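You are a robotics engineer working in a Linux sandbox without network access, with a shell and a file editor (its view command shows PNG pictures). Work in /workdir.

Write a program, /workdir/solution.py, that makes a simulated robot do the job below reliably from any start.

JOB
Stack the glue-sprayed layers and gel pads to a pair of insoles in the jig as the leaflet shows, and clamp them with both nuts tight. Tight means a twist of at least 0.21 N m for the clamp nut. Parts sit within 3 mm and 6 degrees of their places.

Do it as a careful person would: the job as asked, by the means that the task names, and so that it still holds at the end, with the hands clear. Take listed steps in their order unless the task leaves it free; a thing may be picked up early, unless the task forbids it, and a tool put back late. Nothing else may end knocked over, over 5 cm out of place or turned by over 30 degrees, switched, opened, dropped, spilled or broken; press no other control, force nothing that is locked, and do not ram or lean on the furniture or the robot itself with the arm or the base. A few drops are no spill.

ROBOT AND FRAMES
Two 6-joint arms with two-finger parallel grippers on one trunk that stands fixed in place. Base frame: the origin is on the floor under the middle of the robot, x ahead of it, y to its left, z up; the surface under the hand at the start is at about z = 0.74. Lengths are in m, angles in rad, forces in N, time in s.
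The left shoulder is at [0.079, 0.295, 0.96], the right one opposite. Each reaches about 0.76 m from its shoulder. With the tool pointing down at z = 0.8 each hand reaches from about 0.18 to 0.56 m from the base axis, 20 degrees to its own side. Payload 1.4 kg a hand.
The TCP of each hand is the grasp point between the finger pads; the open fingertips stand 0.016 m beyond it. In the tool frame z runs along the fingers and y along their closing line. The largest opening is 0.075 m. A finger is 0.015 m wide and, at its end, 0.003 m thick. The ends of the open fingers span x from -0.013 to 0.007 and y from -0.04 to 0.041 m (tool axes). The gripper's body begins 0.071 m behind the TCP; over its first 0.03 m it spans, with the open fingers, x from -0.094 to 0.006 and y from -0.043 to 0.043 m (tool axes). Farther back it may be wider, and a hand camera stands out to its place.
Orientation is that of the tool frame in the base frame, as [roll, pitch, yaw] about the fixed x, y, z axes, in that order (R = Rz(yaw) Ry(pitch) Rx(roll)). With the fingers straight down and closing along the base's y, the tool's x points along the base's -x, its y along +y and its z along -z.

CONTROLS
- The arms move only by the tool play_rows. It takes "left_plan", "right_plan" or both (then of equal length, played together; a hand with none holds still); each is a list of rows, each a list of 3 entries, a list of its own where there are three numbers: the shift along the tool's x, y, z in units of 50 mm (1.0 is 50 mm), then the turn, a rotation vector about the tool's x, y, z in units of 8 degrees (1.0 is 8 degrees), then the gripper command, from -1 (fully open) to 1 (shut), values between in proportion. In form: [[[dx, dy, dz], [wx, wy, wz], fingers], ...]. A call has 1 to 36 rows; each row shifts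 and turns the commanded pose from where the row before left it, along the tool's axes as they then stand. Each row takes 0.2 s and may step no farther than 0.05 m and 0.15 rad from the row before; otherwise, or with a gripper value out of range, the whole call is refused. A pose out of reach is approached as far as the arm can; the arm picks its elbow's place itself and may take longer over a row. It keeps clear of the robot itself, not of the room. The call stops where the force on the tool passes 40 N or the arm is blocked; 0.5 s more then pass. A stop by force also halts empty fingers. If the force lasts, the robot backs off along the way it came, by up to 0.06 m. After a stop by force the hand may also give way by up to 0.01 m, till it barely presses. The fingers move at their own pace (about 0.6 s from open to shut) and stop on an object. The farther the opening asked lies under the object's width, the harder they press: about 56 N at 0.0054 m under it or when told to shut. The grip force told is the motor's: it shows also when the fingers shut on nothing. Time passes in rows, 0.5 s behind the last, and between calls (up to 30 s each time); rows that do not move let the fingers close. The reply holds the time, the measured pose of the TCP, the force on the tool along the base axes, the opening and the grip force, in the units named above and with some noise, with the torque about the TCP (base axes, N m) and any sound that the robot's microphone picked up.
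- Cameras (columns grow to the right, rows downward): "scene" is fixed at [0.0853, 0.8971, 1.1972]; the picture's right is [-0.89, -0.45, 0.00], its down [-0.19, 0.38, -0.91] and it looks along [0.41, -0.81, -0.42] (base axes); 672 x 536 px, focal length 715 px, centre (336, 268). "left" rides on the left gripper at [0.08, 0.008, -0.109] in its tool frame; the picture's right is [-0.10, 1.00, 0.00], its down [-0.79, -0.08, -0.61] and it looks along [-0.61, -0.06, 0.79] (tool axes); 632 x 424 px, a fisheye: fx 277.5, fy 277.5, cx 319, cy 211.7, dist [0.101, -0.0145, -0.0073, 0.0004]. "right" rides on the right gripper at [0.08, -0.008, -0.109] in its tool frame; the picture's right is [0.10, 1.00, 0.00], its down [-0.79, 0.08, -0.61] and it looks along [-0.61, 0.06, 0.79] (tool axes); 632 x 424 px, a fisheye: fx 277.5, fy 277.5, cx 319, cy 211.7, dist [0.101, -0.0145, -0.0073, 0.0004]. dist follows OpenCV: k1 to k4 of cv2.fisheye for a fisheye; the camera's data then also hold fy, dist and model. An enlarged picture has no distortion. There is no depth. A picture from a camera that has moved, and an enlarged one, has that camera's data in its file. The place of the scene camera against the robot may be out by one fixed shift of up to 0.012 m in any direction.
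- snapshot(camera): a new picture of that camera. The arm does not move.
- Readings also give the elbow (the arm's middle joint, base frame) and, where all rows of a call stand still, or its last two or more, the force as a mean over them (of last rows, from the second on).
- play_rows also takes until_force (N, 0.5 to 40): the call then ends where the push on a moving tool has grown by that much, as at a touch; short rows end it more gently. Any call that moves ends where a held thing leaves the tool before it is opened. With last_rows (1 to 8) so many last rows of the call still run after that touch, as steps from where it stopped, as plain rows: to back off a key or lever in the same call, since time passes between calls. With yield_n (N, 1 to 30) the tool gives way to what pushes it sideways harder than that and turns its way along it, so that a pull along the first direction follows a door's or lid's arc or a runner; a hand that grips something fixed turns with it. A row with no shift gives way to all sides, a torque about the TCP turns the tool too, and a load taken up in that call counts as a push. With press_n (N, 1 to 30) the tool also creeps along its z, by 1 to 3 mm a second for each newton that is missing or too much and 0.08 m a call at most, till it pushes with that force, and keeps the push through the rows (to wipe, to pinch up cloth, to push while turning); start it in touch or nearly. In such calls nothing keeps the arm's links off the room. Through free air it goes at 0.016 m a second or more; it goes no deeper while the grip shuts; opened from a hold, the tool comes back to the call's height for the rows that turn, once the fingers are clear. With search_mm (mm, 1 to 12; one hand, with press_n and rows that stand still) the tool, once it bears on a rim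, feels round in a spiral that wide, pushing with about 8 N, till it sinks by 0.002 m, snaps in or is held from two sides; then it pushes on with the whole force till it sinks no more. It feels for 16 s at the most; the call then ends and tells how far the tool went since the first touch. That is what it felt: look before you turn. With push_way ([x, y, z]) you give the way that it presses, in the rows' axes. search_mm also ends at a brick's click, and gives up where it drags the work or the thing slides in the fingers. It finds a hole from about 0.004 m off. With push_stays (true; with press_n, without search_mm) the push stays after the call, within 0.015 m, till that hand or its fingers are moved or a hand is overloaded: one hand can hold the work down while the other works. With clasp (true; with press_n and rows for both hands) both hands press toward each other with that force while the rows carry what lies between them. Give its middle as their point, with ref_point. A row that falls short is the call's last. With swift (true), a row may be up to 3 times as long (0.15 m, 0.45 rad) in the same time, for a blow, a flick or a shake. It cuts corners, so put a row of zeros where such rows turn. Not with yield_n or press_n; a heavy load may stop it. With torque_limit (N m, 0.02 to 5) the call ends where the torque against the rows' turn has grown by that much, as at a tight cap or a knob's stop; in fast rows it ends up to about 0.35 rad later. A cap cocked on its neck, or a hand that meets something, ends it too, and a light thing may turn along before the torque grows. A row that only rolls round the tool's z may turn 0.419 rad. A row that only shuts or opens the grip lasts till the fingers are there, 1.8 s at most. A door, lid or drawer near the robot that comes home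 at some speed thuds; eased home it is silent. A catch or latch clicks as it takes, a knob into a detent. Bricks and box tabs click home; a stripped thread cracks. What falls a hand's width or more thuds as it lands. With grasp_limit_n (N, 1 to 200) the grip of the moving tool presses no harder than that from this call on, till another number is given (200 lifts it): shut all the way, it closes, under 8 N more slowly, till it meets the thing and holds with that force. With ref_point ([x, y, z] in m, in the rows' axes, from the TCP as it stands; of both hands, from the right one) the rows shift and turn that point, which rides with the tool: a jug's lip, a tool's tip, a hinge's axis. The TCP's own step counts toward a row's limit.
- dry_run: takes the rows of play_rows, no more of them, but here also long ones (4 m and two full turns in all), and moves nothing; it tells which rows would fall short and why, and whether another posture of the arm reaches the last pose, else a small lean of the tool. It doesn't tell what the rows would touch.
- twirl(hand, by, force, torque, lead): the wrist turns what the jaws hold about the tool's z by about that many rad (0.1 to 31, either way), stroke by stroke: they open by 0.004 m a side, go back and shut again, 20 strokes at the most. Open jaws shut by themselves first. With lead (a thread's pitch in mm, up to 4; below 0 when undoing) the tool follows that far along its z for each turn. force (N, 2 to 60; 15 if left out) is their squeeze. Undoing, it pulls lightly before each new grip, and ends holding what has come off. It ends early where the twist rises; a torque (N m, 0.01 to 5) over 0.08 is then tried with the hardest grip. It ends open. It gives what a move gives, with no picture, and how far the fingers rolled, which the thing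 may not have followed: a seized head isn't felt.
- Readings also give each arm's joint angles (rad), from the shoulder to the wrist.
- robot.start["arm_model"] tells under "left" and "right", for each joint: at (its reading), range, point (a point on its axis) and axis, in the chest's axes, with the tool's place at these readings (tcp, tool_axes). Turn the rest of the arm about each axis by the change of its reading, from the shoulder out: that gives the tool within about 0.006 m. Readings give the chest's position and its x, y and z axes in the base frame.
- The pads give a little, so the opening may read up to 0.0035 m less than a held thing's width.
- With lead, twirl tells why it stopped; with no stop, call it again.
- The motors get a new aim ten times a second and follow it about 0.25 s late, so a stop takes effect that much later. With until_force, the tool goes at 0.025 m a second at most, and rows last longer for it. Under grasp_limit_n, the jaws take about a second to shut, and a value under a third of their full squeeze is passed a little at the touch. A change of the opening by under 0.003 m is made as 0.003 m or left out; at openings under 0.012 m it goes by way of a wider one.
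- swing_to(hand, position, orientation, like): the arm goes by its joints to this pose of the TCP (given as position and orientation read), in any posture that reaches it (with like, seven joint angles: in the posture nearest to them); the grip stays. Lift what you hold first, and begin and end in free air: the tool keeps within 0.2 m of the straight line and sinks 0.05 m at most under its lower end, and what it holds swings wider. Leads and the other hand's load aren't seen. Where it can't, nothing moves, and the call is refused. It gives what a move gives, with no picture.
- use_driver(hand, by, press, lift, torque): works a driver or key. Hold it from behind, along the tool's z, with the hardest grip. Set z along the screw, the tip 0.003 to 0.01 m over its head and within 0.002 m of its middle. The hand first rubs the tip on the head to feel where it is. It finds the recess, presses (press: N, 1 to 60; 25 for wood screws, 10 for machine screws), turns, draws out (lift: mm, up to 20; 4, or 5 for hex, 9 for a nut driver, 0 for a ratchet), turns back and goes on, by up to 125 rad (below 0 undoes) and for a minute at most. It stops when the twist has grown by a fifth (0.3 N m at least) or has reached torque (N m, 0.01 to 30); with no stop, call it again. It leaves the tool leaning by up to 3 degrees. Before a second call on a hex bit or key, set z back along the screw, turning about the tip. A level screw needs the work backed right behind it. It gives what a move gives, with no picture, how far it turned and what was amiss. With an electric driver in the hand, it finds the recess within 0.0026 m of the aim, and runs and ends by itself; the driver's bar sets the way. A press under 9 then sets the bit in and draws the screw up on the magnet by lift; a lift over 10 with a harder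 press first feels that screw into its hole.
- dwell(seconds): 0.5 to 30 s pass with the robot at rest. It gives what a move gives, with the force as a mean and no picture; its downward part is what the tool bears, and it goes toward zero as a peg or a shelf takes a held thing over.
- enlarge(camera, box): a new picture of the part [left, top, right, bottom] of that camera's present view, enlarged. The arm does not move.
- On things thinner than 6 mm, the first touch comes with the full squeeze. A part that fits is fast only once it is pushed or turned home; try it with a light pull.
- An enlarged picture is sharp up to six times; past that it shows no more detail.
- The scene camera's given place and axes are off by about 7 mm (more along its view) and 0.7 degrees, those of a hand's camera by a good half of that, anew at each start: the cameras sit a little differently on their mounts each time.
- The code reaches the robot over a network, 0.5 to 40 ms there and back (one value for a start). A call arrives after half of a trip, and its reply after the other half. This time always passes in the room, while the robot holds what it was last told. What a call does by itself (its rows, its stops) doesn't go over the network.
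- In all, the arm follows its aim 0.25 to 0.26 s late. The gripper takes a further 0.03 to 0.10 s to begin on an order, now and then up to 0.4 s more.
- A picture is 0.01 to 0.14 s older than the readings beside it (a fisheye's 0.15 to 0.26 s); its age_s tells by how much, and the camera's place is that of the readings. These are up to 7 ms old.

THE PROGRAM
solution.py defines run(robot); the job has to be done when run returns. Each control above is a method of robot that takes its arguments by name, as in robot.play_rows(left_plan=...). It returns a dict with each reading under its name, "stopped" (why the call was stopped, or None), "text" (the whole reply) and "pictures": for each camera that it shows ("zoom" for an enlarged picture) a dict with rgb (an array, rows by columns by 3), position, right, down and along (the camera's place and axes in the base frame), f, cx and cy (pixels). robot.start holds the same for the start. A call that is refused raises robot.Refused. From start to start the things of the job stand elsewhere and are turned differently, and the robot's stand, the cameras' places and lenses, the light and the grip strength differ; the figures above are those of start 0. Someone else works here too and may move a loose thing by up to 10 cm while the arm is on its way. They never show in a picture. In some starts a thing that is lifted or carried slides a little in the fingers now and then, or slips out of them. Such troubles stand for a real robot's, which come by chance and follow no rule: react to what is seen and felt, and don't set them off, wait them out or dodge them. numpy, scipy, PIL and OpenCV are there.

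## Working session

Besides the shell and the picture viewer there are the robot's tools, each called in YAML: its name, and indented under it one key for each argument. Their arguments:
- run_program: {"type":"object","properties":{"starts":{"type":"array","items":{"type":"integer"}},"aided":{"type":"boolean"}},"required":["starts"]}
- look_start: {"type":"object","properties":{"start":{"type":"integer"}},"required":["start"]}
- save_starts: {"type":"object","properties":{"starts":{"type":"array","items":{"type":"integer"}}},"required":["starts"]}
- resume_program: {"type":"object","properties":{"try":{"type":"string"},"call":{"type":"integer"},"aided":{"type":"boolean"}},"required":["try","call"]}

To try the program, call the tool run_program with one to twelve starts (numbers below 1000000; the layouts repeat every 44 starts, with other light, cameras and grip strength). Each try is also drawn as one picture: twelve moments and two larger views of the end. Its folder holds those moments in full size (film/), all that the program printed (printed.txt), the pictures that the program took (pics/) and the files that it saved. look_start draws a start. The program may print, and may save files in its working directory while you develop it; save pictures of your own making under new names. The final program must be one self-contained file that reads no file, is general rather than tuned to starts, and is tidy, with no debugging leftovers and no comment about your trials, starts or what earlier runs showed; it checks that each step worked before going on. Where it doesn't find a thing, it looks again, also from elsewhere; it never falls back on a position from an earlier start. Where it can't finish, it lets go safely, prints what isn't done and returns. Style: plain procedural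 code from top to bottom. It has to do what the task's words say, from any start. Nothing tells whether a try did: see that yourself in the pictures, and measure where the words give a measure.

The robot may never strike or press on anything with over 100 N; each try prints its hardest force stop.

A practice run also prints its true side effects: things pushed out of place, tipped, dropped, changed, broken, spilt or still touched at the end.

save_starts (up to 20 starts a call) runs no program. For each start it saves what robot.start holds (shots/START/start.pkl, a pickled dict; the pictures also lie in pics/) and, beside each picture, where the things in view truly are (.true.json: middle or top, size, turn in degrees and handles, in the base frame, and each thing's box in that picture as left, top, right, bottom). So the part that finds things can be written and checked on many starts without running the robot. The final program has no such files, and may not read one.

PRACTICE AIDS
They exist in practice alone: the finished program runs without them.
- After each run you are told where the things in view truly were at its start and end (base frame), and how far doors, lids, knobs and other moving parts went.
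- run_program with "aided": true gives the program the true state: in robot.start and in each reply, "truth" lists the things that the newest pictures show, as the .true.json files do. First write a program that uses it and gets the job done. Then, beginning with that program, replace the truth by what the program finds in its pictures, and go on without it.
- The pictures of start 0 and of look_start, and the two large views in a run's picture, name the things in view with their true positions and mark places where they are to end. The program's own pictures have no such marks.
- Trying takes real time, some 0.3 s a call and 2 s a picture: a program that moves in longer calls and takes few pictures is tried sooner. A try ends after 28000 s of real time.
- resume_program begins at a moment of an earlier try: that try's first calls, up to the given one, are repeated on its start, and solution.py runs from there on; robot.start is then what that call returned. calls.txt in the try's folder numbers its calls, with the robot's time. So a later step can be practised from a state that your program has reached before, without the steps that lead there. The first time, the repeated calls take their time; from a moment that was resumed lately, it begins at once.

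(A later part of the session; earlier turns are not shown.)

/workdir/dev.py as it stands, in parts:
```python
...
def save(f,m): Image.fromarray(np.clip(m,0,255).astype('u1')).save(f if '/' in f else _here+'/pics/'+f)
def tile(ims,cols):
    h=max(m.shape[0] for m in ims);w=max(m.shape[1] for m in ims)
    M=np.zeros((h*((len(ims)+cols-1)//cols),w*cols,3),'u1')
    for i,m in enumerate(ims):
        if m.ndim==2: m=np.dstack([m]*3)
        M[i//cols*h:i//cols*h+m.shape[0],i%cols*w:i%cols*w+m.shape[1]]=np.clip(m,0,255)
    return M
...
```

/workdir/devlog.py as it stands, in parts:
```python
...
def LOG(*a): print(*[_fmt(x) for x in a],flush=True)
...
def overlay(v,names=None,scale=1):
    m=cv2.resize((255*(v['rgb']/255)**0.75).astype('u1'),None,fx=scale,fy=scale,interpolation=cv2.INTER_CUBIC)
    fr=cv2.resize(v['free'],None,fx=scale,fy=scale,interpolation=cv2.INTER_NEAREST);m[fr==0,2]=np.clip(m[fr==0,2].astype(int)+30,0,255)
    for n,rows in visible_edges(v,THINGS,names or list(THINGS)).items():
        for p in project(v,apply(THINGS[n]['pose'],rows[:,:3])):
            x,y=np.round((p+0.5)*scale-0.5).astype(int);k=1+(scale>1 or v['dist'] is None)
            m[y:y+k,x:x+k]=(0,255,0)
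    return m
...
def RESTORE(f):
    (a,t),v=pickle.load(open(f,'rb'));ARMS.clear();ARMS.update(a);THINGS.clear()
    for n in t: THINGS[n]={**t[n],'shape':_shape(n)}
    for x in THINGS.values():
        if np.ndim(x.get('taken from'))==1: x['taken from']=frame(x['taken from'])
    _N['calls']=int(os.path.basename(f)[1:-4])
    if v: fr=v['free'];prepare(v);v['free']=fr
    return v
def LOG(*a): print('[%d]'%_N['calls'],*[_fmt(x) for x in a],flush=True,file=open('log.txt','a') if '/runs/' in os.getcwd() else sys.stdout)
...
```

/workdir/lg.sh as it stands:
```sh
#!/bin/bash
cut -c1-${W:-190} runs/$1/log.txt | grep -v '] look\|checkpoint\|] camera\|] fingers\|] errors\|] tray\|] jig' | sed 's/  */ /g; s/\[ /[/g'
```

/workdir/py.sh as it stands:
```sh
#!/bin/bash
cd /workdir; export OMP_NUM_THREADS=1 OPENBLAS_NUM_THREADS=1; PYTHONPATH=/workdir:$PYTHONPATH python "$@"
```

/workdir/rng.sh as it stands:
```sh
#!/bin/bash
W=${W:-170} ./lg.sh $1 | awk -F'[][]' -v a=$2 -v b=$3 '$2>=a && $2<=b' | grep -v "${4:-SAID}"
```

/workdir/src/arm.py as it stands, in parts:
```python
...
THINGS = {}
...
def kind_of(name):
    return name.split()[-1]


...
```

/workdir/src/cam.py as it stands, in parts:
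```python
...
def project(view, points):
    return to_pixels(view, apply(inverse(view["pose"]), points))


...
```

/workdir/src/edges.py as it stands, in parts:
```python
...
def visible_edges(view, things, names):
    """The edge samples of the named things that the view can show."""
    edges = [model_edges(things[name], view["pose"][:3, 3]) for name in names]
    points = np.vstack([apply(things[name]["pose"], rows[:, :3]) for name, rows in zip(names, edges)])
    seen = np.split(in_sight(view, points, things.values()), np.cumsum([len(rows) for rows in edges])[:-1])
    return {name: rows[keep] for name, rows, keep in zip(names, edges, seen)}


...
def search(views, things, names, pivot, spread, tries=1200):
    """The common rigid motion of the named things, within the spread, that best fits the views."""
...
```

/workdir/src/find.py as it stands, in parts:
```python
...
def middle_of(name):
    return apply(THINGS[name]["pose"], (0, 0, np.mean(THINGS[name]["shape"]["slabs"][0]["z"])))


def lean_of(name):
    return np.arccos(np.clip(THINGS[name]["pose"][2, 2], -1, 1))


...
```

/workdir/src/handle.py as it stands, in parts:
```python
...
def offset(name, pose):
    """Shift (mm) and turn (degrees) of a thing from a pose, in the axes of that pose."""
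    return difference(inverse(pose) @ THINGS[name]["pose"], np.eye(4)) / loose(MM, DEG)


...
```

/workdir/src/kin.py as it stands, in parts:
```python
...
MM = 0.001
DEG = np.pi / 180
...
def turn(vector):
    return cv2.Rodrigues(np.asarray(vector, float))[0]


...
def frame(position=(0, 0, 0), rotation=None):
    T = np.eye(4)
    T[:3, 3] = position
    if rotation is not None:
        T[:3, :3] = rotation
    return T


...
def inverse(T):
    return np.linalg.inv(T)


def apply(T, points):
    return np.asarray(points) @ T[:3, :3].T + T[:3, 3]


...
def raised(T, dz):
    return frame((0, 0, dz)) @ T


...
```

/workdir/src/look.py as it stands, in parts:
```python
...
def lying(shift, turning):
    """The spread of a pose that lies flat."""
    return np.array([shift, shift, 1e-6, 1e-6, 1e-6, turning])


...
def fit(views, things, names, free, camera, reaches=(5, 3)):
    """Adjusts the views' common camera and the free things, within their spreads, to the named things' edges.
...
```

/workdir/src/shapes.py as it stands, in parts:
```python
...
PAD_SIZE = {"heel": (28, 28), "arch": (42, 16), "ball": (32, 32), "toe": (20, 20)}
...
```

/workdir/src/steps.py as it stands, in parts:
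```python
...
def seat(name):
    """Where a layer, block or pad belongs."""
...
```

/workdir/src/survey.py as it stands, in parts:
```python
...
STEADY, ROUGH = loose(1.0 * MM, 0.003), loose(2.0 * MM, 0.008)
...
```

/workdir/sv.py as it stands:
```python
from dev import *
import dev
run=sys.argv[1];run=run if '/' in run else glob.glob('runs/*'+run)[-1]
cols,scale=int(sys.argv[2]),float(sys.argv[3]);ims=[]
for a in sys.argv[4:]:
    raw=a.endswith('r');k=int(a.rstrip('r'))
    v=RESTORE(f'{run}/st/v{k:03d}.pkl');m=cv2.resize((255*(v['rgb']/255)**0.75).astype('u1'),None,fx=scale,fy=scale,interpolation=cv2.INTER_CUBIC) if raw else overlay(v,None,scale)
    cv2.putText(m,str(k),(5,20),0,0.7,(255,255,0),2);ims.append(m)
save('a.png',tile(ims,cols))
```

View /workdir/pics/a.png

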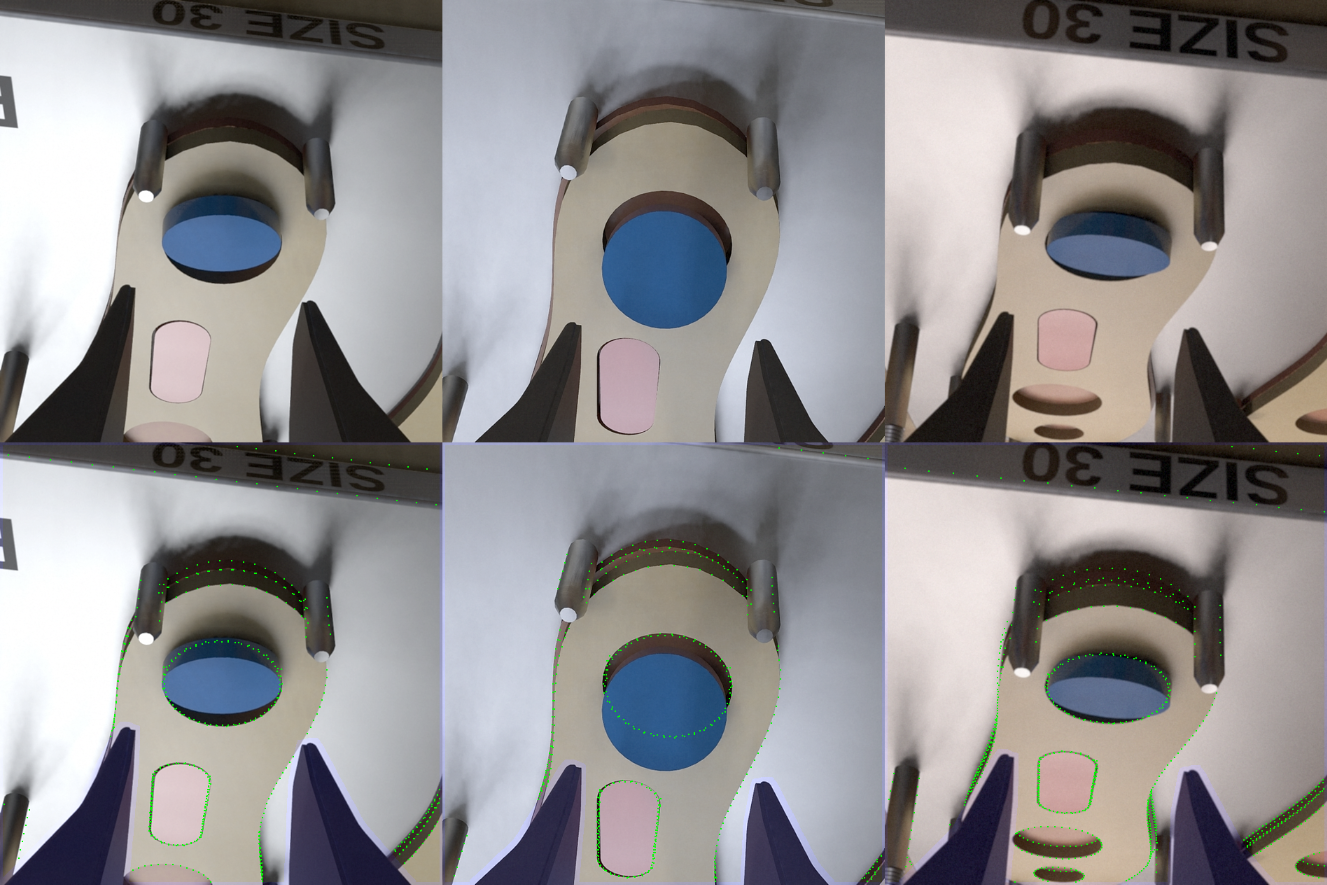

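```bash
cd /workdir; cat > /tmp/a.py <<'E'
from dev import *
import re
def judge(view,name):
    pad, (length, width) = THINGS[name], PAD_SIZE[kind_of(name)]
    spin = 1 if length > width else 1e-6
    home = seat(name)
    def best(guesses, spread, reach):
        results = []
        for pad["pose"] in guesses:
            count, share = fit([view], THINGS, [name], {name: spread}, STEADY / 1000, reach)[0][name]
            results.append(((share - 0.5) * count, share, pad["pose"]))
        return max(results, key=lambda result: result[0])[1:]
    ways = [np.array([np.cos(angle), np.sin(angle), 0]) for angle in np.arange(12) * np.pi / 6]
    flush = best([home @ frame(0.5 * MM * way) for way in ways], lying(0.4 * MM, 0.02 * spin), (5, 3, 3))[0]
    pad["pose"] = raised(home, 5 * MM)
    guesses = [search([view], THINGS, [name], pad["pose"], [0.018, 0.018, 0, 0, 0, 0.4 * spin])[0] @ pad["pose"]]
    for way in ways:
        for out in (1, 3, 6):
            lean = np.arcsin(5 / (width + (length - width) * abs(way[0]) - out))
            guesses.append(home @ frame((out * way + [0, 0, np.sin(lean) * (width + (length - width) * abs(way[0])) / 2]) * MM, turn(np.cross(way, (0, 0, lean)))))
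    proud, pad["pose"] = best(guesses, np.array([1.5 * MM, 1.5 * MM, 0.5 * MM, 0.05, 0.05, 0.04 * spin]), (12, 7, 4, 3))
    return flush,proud,offset(name,home)
ims=[]
for run,k in (('045_start1',223),('045_start12',271),('045_start17',275)):
    v=RESTORE(f'runs/{run}/st/v{k:03d}.pkl')
    t=time.time();LOG(judge(v,'right heel'),time.time()-t)
    ims.append(overlay(v))
save('a.png',cv2.resize(tile(ims,3),None,fx=0.7,fy=0.7))
E
./py.sh /tmp/a.py; ./rng.sh 045_start1 224 346 'xxx' | cut -c1-150
```

```text
[223] 0.50/0.96/[-3.5 -0.5 2.9 -2.8 17.0 -0.3] 1.28
[271] 0.43/1.00/[5.7 -0.1 4.2 -0.0 -18.1 0.0] 1.15
[275] 0.59/0.90/[-2.0 0.5 2.9 2.2 14.5 0.2] 1.21
[227] seed right heel 0.88 0.91 [430 -33.1] 2.59
[227] seed right heel 0.18 0.33 [392 -25.1] -0.87
[227] seed right heel 0.17 0.33 [490 26.9] -1.14
[227] seed right heel 0.16 0.40 [390 66.9] -1.05
[227] seed right heel 0.16 0.23 [460 111] -1.75
[227] seed right heel 0.15 0.25 [272 -23.1] -1.78
[227] seed right heel 0.14 0.41 [576 113] -1.55
[227] seed right heel 0.14 0.27 [392 38.9] -1.47
[227] seed right heel 0.14 0.36 [308 -55.1] -1.36
[227] seed right heel 0.14 0.32 [394 -53.1] -1.18
[233] EXAMINE right heel (0.43 1.19) [0.1 -0.7 2.5] 0.73 170 0.66 [426 -35.0 22.0] lean 17.24 58.39
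[233] level 0.51 [20.8 3.8 6.8]
[233] grasp right heel 10.00 0.00
[235] BEFORE right heel 77/0.78
[243] settled 6 [1.6 2.6 2.5]
[244] GRIP right heel 21.50
[245] MISHAP the fingers missed the right heel
[249] seed right heel 1.17 0.95 [436 -34.5] 2.97
[249] seed right heel 0.18 0.33 [394 -28.5] -0.85
[249] seed right heel 0.18 0.22 [494 27.5] -1.42
[249] seed right heel 0.17 0.42 [392 45.5] -0.87
[249] seed right heel 0.16 0.22 [468 112] -1.75
[249] seed right heel 0.16 0.36 [588 114] -1.63
[249] seed right heel 0.15 0.43 [390 73.5] -1.07
[249] seed right heel 0.15 0.27 [282 -22.5] -1.68
[249] seed right heel 0.14 0.35 [316 -54.5] -1.39
[249] seed right heel 0.12 0.45 [580 1.5] -1.36
[256] EXAMINE right heel (1.01 1.36) [-0.4 0.1 3.4] 0.60 136 0.73 [433 -36.5 18.4] lean 2.40 -9.09
[256] level 0.58 [19.4 2.4 5.4]
[262] EXAMINE right heel (0.15 0.56) [11.7 8.4 -9.1] 0.34 89 0.40 [411 -28.6 15.2] lean 41.69 -44.49
[264] seed right heel 0.21 0.46 [502 -360] -0.39
[264] seed right heel 0.13 0.48 [594 -414] -0.94
[264] seed right heel 0.13 0.28 [664 -422] -1.84
[264] seed right heel 0.12 0.41 [662 -326] -1.61
[264] seed right heel 0.12 0.52 [576 -368] -0.93
[264] seed right heel 0.11 0.30 [626 -418] -1.79
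[264] seed right heel 0.11 0.30 [446 -338] -1.69
[264] seed right heel 0.10 0.31 [662 -248] -2.28
[264] seed right heel 0.09 0.25 [660 -290] -2.46
[264] seed right heel 0.08 0.31 [434 -400] -1.88
[270] EXAMINE right heel (0.23 0.23) [-4.5 0.2 15.1] 0.27 47 0.53 [505 -361 2.6] lean 18.65 69.64
[270] level 0.18 [10.1 1.1 -6.9 -10.9]
[276] EXAMINE right heel (0.06 0.03) [16.8 -0.1 5.4] 0.15 71 0.27 [557 -373 12.7] lean 16.53 -71.40
[276] level 0.18 [15.0 6.0 -2.0 -5.0]
[278] seed right heel 0.21 0.38 [502 -363] -1.02
[278] seed right heel 0.16 0.26 [598 -65.3] -1.90
[278] seed right heel 0.12 0.38 [540 -91.3] -1.57
[278] seed right heel 0.11 0.35 [500 -95.3] -1.65
[278] seed right heel 0.11 0.21 [440 -165] -1.85
[278] seed right heel 0.10 0.19 [580 -91.3] -2.41
[278] seed right heel 0.08 0.31 [590 -183] -2.06
[278] seed right heel 0.08 0.28 [396 -61.3] -2.35
[278] seed right heel 0.08 0.28 [620 -173] -2.33
[278] seed right heel 0.07 0.17 [448 -335] -2.56
[284] EXAMINE right heel (0.22 0.23) [-4.2 -1.6 1.0] 0.22 169 0.19 [505 -359 16.8] lean 32.44 55.40
[290] EXAMINE right heel (0.11 0.19) [0.1 2.0 -1.0] 0.17 54 0.15 [552 -84.9 7.1] lean 41.91 -62.85
[292] seed right heel 0.53 0.89 [436 -38.5] 1.98
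[292] seed right heel 0.19 0.23 [470 27.5] -1.25
[292] seed right heel 0.18 0.38 [390 59.5] -0.98
[292] seed right heel 0.16 0.38 [394 -38.5] -0.82
[292] seed right heel 0.16 0.33 [498 29.5] -1.21
[292] seed right heel 0.16 0.26 [500 116] -1.72
[292] seed right heel 0.12 0.37 [526 31.5] -1.44
[292] seed right heel 0.12 0.33 [574 33.5] -1.77
[292] seed right heel 0.10 0.54 [528 134] -1.44
[292] seed right heel 0.07 0.38 [534 -92.5] -1.94
[298] EXAMINE right heel (0.95 1.33) [0.1 0.3 3.1] 0.50 167 0.51 [430 -37.5 24.9] lean 4.13 42.47
[298] level 0.46 [24.2 7.2 10.2]
[304] EXAMINE right heel (0.16 0.46) [10.0 14.7 1.3] 0.33 0 0.00 [416 -27.9 4.6] lean 32.73 -66.85
[306] seed right heel 0.25 0.55 [500 -364] 0.08
[306] seed right heel 0.15 0.31 [590 -372] -1.34
[306] seed right heel 0.12 0.21 [610 -390] -1.93
[306] seed right heel 0.12 0.21 [638 -406] -2.05
[306] seed right heel 0.11 0.17 [662 -420] -2.31
[306] seed right heel 0.11 0.46 [550 -376] -1.05
[306] seed right heel 0.11 0.43 [662 -334] -1.66
[306] seed right heel 0.10 0.39 [660 -160] -2.29
[306] seed right heel 0.10 0.28 [660 -206] -2.49
[306] seed right heel 0.09 0.52 [434 -398] -1.16
[312] EXAMINE right heel (0.22 0.23) [-4.8 0.1 14.1] 0.28 54 0.46 [505 -361 3.3] lean 15.28 56.22
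[312] level 0.18 [10.2 1.2 -6.8 -10.8]
[318] EXAMINE right heel (0.10 0.04) [14.7 12.5 9.7] 0.21 18 0.72 [552 -381 12.4] lean 5.40 87.46
[318] level 0.19 [15.5 6.5 -1.5 -4.5]
[320] seed right heel 1.22 0.93 [434 -35.3] 2.24
[320] seed right heel 0.19 0.35 [394 -45.3] -1.40
[320] seed right heel 0.14 0.31 [394 -17.3] -1.91
[320] seed right heel 0.13 0.31 [542 18.7] -2.08
[320] seed right heel 0.10 0.52 [604 -25.3] -1.68
[320] seed right heel 0.10 0.35 [504 -87.3] -1.82
[320] seed right heel 0.10 0.99 [440 -169] 0.41
[320] seed right heel 0.09 0.25 [440 18.7] -2.58
[320] seed right heel 0.09 0.30 [590 -157] -2.09
[320] seed right heel 0.08 0.29 [620 -167] -2.32
[326] EXAMINE right heel (0.96 1.35) [0.1 -0.6 3.1] 0.54 168 0.58 [430 -37.4 25.1] lean 1.80 8.80
[326] level 0.44 [24.8 7.8 10.8]
[332] EXAMINE right heel (0.12 0.11) [-2.2 4.9 13.4] 0.13 169 0.14 [434 -181 22.1] lean 17.25 26.47
[332] level 0.11 [16.7 7.7 -0.3]
[334] seed right heel 0.52 0.88 [440 -36.5] 1.93
[334] seed right heel 0.20 0.28 [396 -46.5] -0.91
[334] seed right heel 0.19 0.28 [468 3.5] -1.04
[334] seed right heel 0.19 0.33 [396 11.5] -0.92
[334] seed right heel 0.15 0.34 [396 -16.5] -1.01
[334] seed right heel 0.15 0.29 [480 27.5] -1.33
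[334] seed right heel 0.15 0.35 [580 5.5] -1.48
[334] seed right heel 0.13 0.28 [550 -90.5] -1.72
[334] seed right heel 0.11 0.33 [522 -92.5] -1.64
[334] seed right heel 0.11 0.20 [440 -166] -2.15
[340] EXAMINE right heel (1.04 1.35) [0.8 0.4 0.9] 0.67 150 0.75 [432 -37.0 21.4] lean 1.46 24.66
[340] level 0.66 [21.2 4.2 7.2]
[340] grasp right heel 0.00 0.00
[342] BEFORE right heel 62/1.00
[343] settled 0 [-0.9 -0.3 -0.4]
[344] GRIP right heel 22.10
[345] MISHAP the fingers missed the right heel
```

View /workdir/pics/a.png

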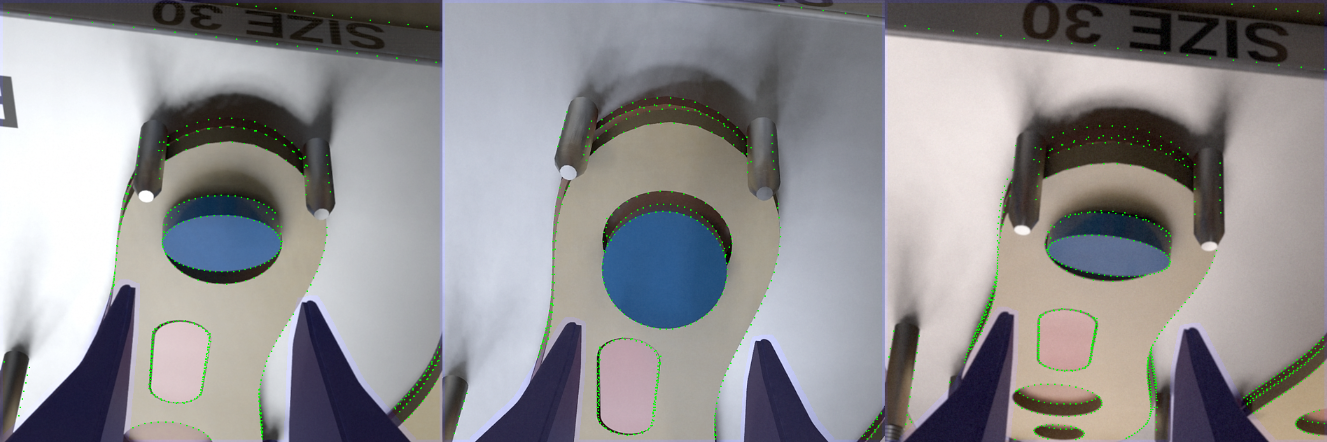

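```bash
cd /workdir; sed -i '/^ims=\[\]/,$d' /tmp/a.py; cp /tmp/a.py /tmp/judge.py; cat >> /tmp/a.py <<'E'
ims=[]
for f in sorted(glob.glob('runs/045_*/log.txt')):
    for l in open(f):
        m=re.match(r'\[(\d+)\] PAD (\w+ \w+) (\S+) (\S+)',l)
        if not m: continue
        v=RESTORE(f[:-7]+'st/v%03d.pkl'%int(m[1]))
        fl,pr,off=judge(v,m[2])
        if (fl>0.7 and fl<0.92) or (fl<=0.7 and pr<0.9) or (fl>0.7 and pr>fl):
            LOG(f[9:-8],m[2],m[3],m[4],'new',fl,pr,off)
            if fl>0.7 and fl<0.92:
                c=project(v,middle_of(m[2])).astype(int);im=(255*(v['rgb']/255)**0.75).astype('u1')
                im=np.pad(im,((110,110),(110,110),(0,0)))[c[1]:c[1]+220,c[0]:c[0]+220].copy();cv2.putText(im,f'{f[14:-8]} {m[1]} {fl:.2f} {pr:.2f}',(3,15),0,0.5,(255,0,0),1);ims.append(im)
save('a.png',tile(ims,6))
E
./py.sh /tmp/a.py
```

```text
[186] start0 left arch 0.73 0.89 new 0.73 0.91 [-0.8 0.4 2.4 -4.1 -0.7 0.4]
[223] start0 right arch 0.91 0.94 new 0.91 0.97 [-0.4 0.4 1.1 3.9 0.4 -0.1]
[270] start0 right heel 0.95 0.69 new 0.95 0.98 [-1.6 -0.9 3.3 0.4 -1.7 -0.1]
[347] start0 left ball 0.96 0.69 new 0.96 0.97 [-2.9 1.0 4.2 0.1 0.4 -0.0]
[182] start1 right arch 0.72 0.85 new 0.72 0.98 [-1.4 -0.5 3.8 -7.1 -4.7 -0.7]
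[201] start1 left heel 0.98 0.67 new 0.98 1.00 [-4.2 0.4 4.2 0.1 0.1 -0.0]
[192] start12 left arch 0.89 0.99 new 0.89 0.99 [-1.6 1.4 2.9 1.0 1.9 -0.9]
[220] start12 right arch 0.75 0.80 new 0.75 0.97 [-1.7 -0.2 2.5 -2.5 1.2 0.9]
[111] start13 left arch 0.79 0.91 new 0.79 0.94 [2.0 0.8 2.3 9.3 -6.4 1.6]
[131] start13 right arch 0.90 0.80 new 0.90 0.99 [-0.4 -0.0 0.6 -0.2 0.7 0.1]
[151] start13 left heel 0.98 0.61 new 0.98 1.00 [-0.6 0.1 0.6 0.1 0.7 -0.1]
[233] start13 left ball 0.97 0.89 new 0.97 1.00 [-3.7 1.5 4.0 -0.0 0.0 -0.0]
[275] start17 right heel 0.59 0.61 new 0.59 0.90 [-2.0 0.5 2.9 2.2 14.5 0.2]
[230] start18 left arch 0.86 0.90 new 0.86 0.99 [-1.2 0.3 2.1 1.3 0.5 0.0]
[354] start18 right toe 0.80 0.67 new 0.80 0.90 [-2.6 -0.4 2.1 0.6 -1.3 -0.0]
[228] start2 left heel 0.97 0.68 new 0.97 1.00 [-3.7 0.3 4.1 0.0 0.0 -0.0]
[248] start2 right heel 0.98 0.69 new 0.98 1.00 [-4.0 -0.2 4.1 -0.1 0.0 0.0]
[268] start2 left toe 0.49 0.84 new 0.49 0.80 [-1.7 -1.4 2.5 -11.2 10.2 -0.7]
[298] start2 right toe 0.90 0.67 new 0.90 1.00 [-6.3 -0.3 4.5 -0.2 -0.1 0.0]
[320] start2 left ball 0.99 0.88 new 0.99 1.00 [-3.7 0.4 3.6 0.2 0.0 0.0]
[356] start2 right ball 0.99 0.95 new 0.99 1.00 [-3.6 -1.5 3.8 -0.1 0.1 0.0]
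[204] start21 right arch 0.90 0.94 new 0.90 0.94 [-1.9 -0.6 2.2 -0.9 1.2 0.0]
[234] start21 left heel 0.82 0.70 new 0.82 0.89 [-1.4 0.0 2.3 -0.3 2.0 0.0]
[289] start21 right heel 0.81 0.69 new 0.81 0.98 [-1.3 -0.9 3.2 0.3 -1.4 -0.1]
[327] start21 right toe 0.54 0.86 new 0.54 0.89 [-0.7 -1.0 2.5 -12.2 -5.6 0.2]
[337] start21 right toe 0.88 0.68 new 0.88 0.93 [-2.9 -1.3 2.5 -0.1 -1.3 -0.0]
[371] start21 left ball 0.92 0.69 new 0.92 0.91 [-1.3 1.0 2.0 0.8 1.3 -0.0]
[391] start21 right ball 0.97 0.94 new 0.97 1.00 [-3.7 -0.3 3.8 -0.1 -0.0 0.0]
[204] start4 left heel 0.95 0.68 new 0.95 1.00 [-4.4 0.2 4.3 0.1 0.1 -0.0]
[223] start4 right heel 0.98 0.69 new 0.98 1.00 [-4.4 -0.1 4.3 0.2 0.0 -0.0]
[290] start4 left ball 0.99 0.86 new 0.99 1.00 [-3.5 0.9 3.6 0.0 0.1 0.0]
[312] start4 right ball 0.99 0.98 new 0.99 1.00 [-3.8 -0.1 3.7 -0.1 0.1 -0.0]
[191] start6 left arch 0.81 0.79 new 0.81 0.99 [-2.5 1.0 3.9 -3.7 0.8 0.1]
[242] start6 left heel 0.93 0.70 new 0.93 0.98 [-2.1 1.3 3.7 -0.0 -0.7 0.1]
[264] start6 right heel 0.97 0.57 new 0.97 1.00 [-4.2 -0.1 3.8 -0.1 0.1 -0.0]
[216] start7 left heel 0.97 0.72 new 0.97 1.00 [-4.2 0.3 4.3 -0.1 -0.0 0.0]
[235] start7 right heel 0.98 0.69 new 0.98 1.00 [-3.8 -0.3 4.1 -0.2 0.1 -0.0]
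[299] start7 left ball 0.97 0.91 new 0.97 0.99 [-1.8 0.7 1.9 0.4 0.9 -0.0]
[172] start8 left arch 0.91 0.76 new 0.91 0.90 [-1.2 0.4 3.7 3.5 1.7 -0.1]
[211] start8 left heel 0.98 0.73 new 0.98 1.00 [-4.1 0.1 4.3 -0.1 -0.0 -0.0]
[317] start8 right ball 0.99 0.90 new 0.99 1.00 [-4.0 -0.3 3.8 -0.1 1.1 -0.0]
```

View /workdir/pics/a.png

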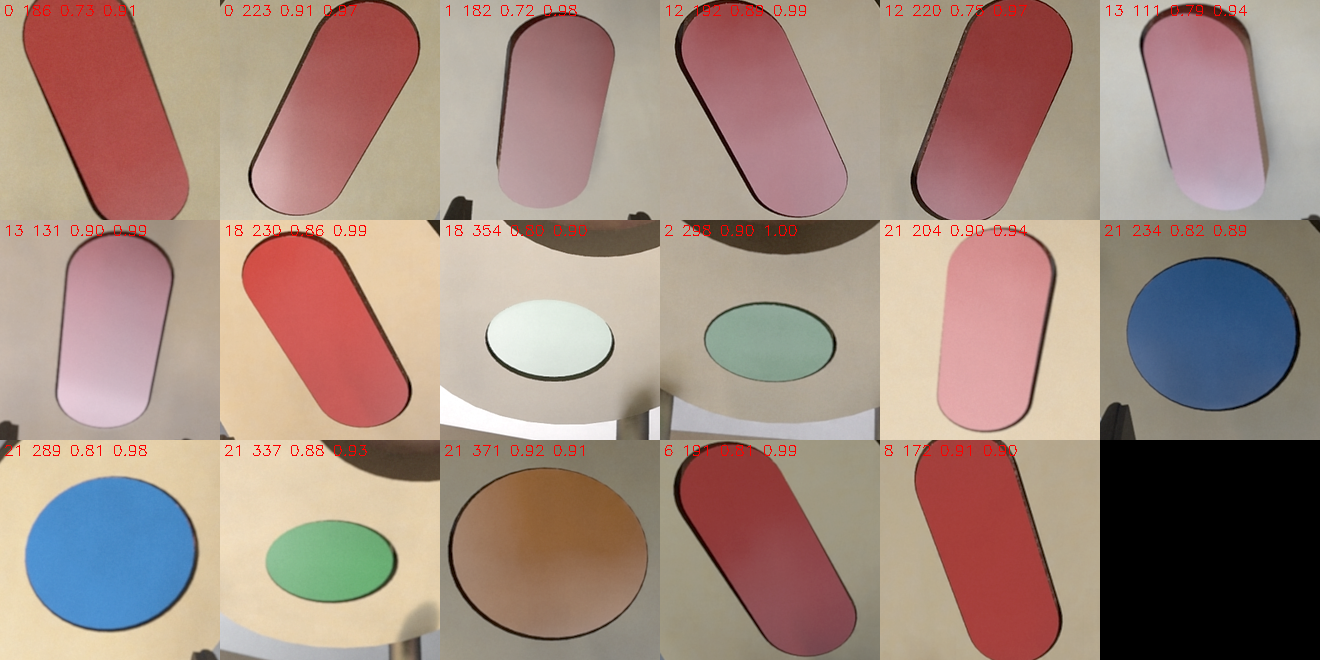

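```bash
cd /workdir; cp /tmp/judge.py /tmp/a.py; cat >> /tmp/a.py <<'E'
res=[]
for f in sorted(glob.glob('runs/045_*/log.txt')):
    for l in open(f):
        m=re.match(r'\[(\d+)\] PAD (\w+ \w+) (\S+) (\S+)',l)
        if not m: continue
        v=RESTORE(f[:-7]+'st/v%03d.pkl'%int(m[1]));name=m[2]
        fl,pr,off=judge(v,name)
        length,width=PAD_SIZE[kind_of(name)]
        back=inverse(raised(seat(name),5*MM))
        p=apply(back@THINGS[name]['pose'],visible_edges(v,THINGS,[name])[name][:,:3])/MM;e=apply(back,v['pose'][:3,3])/MM
        p=p+(e-p)*(p[:,2:]/(p[:,2:]-e[2]))
        d=np.hypot(np.maximum(np.abs(p[:,0])-(length-width)/2,0),p[:,1])-width/2
        c=project(v,middle_of(m[2])).astype(int);im=(255*(v['rgb']/255)**0.75).astype('u1')
        im=np.pad(im,((110,110),(110,110),(0,0)))[c[1]:c[1]+220,c[0]:c[0]+220].copy();s=np.percentile(np.abs(d),95);cv2.putText(im,f'{f[14:-8]} {m[1]} {fl:.2f} {pr:.2f} {s:.1f}',(3,15),0,0.5,(255,0,0),1)
        res.append((s,fl,pr,name,im,lean_of(name)/DEG))
res.sort(key=lambda r:r[0])
print(' '.join('%.1f/%.2f/%.0f'%(r[0],r[1],r[5]) for r in res))
save('a.png',tile([r[4] for r in res if 0.85<r[0]<3.2][:24],6))
E
./py.sh /tmp/a.py
```

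```text
0.2/0.98/1 0.3/0.90/1 0.5/0.98/0 0.5/1.00/1 0.5/0.88/1 0.5/0.99/0 0.5/0.93/1 0.5/0.99/2 0.5/1.00/2 0.5/1.00/2 0.5/0.93/1 0.5/0.80/1 0.5/0.99/0 0.5/1.00/0 0.5/0.97/0 0.5/0.99/2 0.5/0.98/0 0.5/0.99/0 0.5/0.98/0 0.6/0.99/2 0.6/0.98/0 0.6/0.97/1 0.6/1.00/1 0.6/0.90/0 0.6/0.99/2 0.6/0.97/0 0.6/0.96/0 0.6/0.95/0 0.6/0.98/0 0.6/0.90/2 0.6/1.00/5 0.6/0.75/3 0.6/0.97/0 0.6/1.00/1 0.6/1.00/2 0.6/0.98/0 0.6/1.00/0 0.6/0.99/1 0.6/1.00/0 0.6/0.86/1 0.6/0.81/1 0.6/0.81/4 0.6/0.99/1 0.6/1.00/2 0.6/1.00/2 0.6/1.00/3 0.6/1.00/0 0.7/0.89/2 0.7/0.98/2 0.7/1.00/2 0.7/0.97/0 0.7/0.95/2 0.7/0.92/2 0.7/1.00/1 0.7/0.97/0 0.7/1.00/1 0.7/1.00/0 0.7/0.99/3 0.7/0.73/4 0.7/1.00/0 0.7/0.99/0 0.7/0.82/2 0.7/0.99/7 0.7/1.00/4 0.7/1.00/1 0.8/0.91/4 0.8/0.97/1 0.8/1.00/4 0.8/1.00/1 0.8/0.93/5 1.0/0.91/4 3.7/0.49/15 3.8/0.54/11 4.0/0.54/13 4.1/0.65/8 4.3/0.47/8 4.4/0.51/6 4.4/0.52/7 4.4/0.49/8 4.5/0.50/17 4.6/0.55/8 4.7/0.41/16 4.7/0.58/7 4.7/0.49/8 4.7/0.72/9 4.8/0.49/7 4.8/0.68/6 4.8/0.63/6 5.0/0.51/13 5.0/0.46/8 5.0/0.47/13 5.1/0.46/9 5.1/0.49/9 5.4/0.43/12 5.5/0.65/7 5.6/0.46/11 5.7/0.68/6 6.0/0.55/18 6.2/1.00/2 6.2/0.93/0 6.3/1.00/0 6.4/1.00/0 6.5/1.00/0 6.6/0.95/0 6.6/0.61/7 6.9/0.79/11 7.8/0.59/15 11.7/0.43/18
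```

View /workdir/pics/a.png

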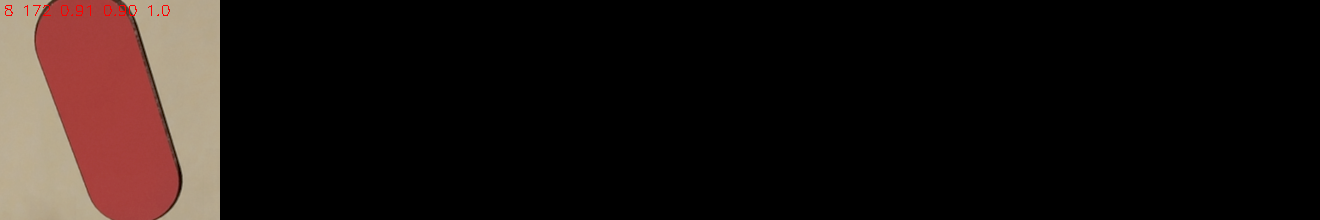

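```bash
cd /workdir; ./rng.sh 045_start6 283 307 xxx; echo; ./rng.sh 045_start13 259 293 xxx; ./py.sh sv.py 045_start13 2 1 261 268 271 280
```

```text
[283] PAD left toe 1.00 0.67 [-6.6 0.3 5.0 0.0 0.1 0.0]
[285] grasp right toe 0.00 0.00
[287] BEFORE right toe 60/0.97
[291] settled 3 [1.5 0.0 -0.5]
[292] GRIP right toe 19.00
[296] LOAD right toe 43/0.77 [-1.4 -0.3 5.4 0.0 -24.0 0.0] 19.00
[296] MISHAP the right hand doesn't reach [0.55 -0.14 0.79]
[298] MISHAP the right hand doesn't reach [0.55 -0.14 0.81]
[299] MISHAP the right hand doesn't reach [0.55 -0.14 0.81]
[300] MISHAP the right hand doesn't reach [0.55 -0.14 0.81]
[301] MISHAP the right hand doesn't reach [0.55 -0.14 0.81]
[302] MISHAP the right hand doesn't reach [0.55 -0.14 0.81]
[303] MISHAP the right hand doesn't reach [0.55 -0.14 0.81]
[304] MISHAP the right hand doesn't reach [0.55 -0.14 0.81]
[304] UNFINISHED the right toe isn't in place

[260] grasp left cover 0.00 0.00
[262] BEFORE left cover 186/0.92
[264] settled 1 [0.2 0.0 -1.0]
[265] GRIP left cover 48.40
[268] LOAD left cover 117/0.81 [0.3 0.1 -0.3 -1.1 -0.0 0.5] 48.40
[268] hover 0 [3.5 6.3 3.8 0.9 -0.2 0.3] 5.80 6.49
[269] hover 1 [-1.3 0.7 -1.3 0.5 0.5 -0.3] 1.13 0.50
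[271] LOAD left cover 101/0.65 [2.3 0.8 -3.4 2.1 -2.3 0.3] 48.00
[271] DOWN left cover [-3.0 0.0 6.3 -2.6 -2.6 -0.5] [32.5 24.2]
[271] MISHAP the left cover has caught on a pin
[275] LOAD left cover 114/0.71 [-0.5 -0.6 -0.9 1.5 -2.9 0.1] 48.00
[275] hover 0 [2.8 2.6 -1.6 0.9 -0.5 0.5] 1.85 2.90
[276] hover 1 [-0.6 0.9 -1.3 0.3 0.1 -0.0] 0.94 0.87
[277] hover 2 [0.3 -0.9 -0.1 -0.3 -0.0 -0.3] -0.44 -1.04
[278] hover 3 [0.9 0.0 2.3 0.1 -0.1 -0.1] 0.11 -0.01
[280] LOAD left cover 74/0.65 [1.1 0.1 1.0 -0.2 -8.1 -1.7] 48.00
[280] DOWN left cover [-2.7 2.2 6.6 2.7 -4.8 1.4] [36.1 21.1]
[280] MISHAP the left cover has caught on a pin
[284] LOAD left cover 73/0.99 [-0.9 0.1 0.3 -0.6 -8.5 -1.5] 48.00
[284] hover 0 [0.6 2.4 1.5 0.8 0.1 -0.1] 2.49 2.30
[285] hover 1 [0.9 -0.2 -0.9 -0.1 -0.2 0.0] -0.30 -0.20
[285] MISHAP the left hand doesn't reach [0.46 0.06 0.78]
[289] LOAD left cover 72/0.96 [-0.9 0.1 0.2 -0.9 -8.6 -1.5] 48.00
[289] hover 0 [-2.6 4.1 1.6 0.8 0.7 0.1] 3.91 4.15
[290] hover 1 [3.2 -0.2 -0.5 -0.3 -0.7 0.2] -0.48 -0.01
[291] hover 2 [0.8 -1.4 -0.9 -0.1 -0.4 0.0] -1.49 -1.39
[292] hover 3 [-2.3 -0.0 -0.2 -0.0 0.4 -0.6] 0.99 -0.47
[292] MISHAP the left hand doesn't reach [0.46 0.06 0.78]Traceback (most recent call last):
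  File "/workdir/sv.py", line 7, in <module>
    v=RESTORE(f'{run}/st/v{k:03d}.pkl');m=cv2.resize((255*(v['rgb']/255)**0.75).astype('u1'),None,fx=scale,fy=scale,interpolation=cv2.INTER_CUBIC) if raw else overlay(v,None,scale)
  File "<string>", line 35, in RESTORE
FileNotFoundError: [Errno 2] No such file or directory: 'runs/045_start13/st/v261.pkl'
```

```bash
cd /workdir; ./py.sh sv.py 045_start13 2 1.3 268 271 275 280; cp pics/a.png pics/b.png; ./py.sh sv.py 045_start6 1 2 296; grep -h "DOWN" runs/045_*/log.txt | awk '{print $3,$4,$5,$6,$7,$8,$9,$10,$11,$12}' | sort -k2,2 -k1,1 | column -c 200
```

```text
bash: column: command not found
```

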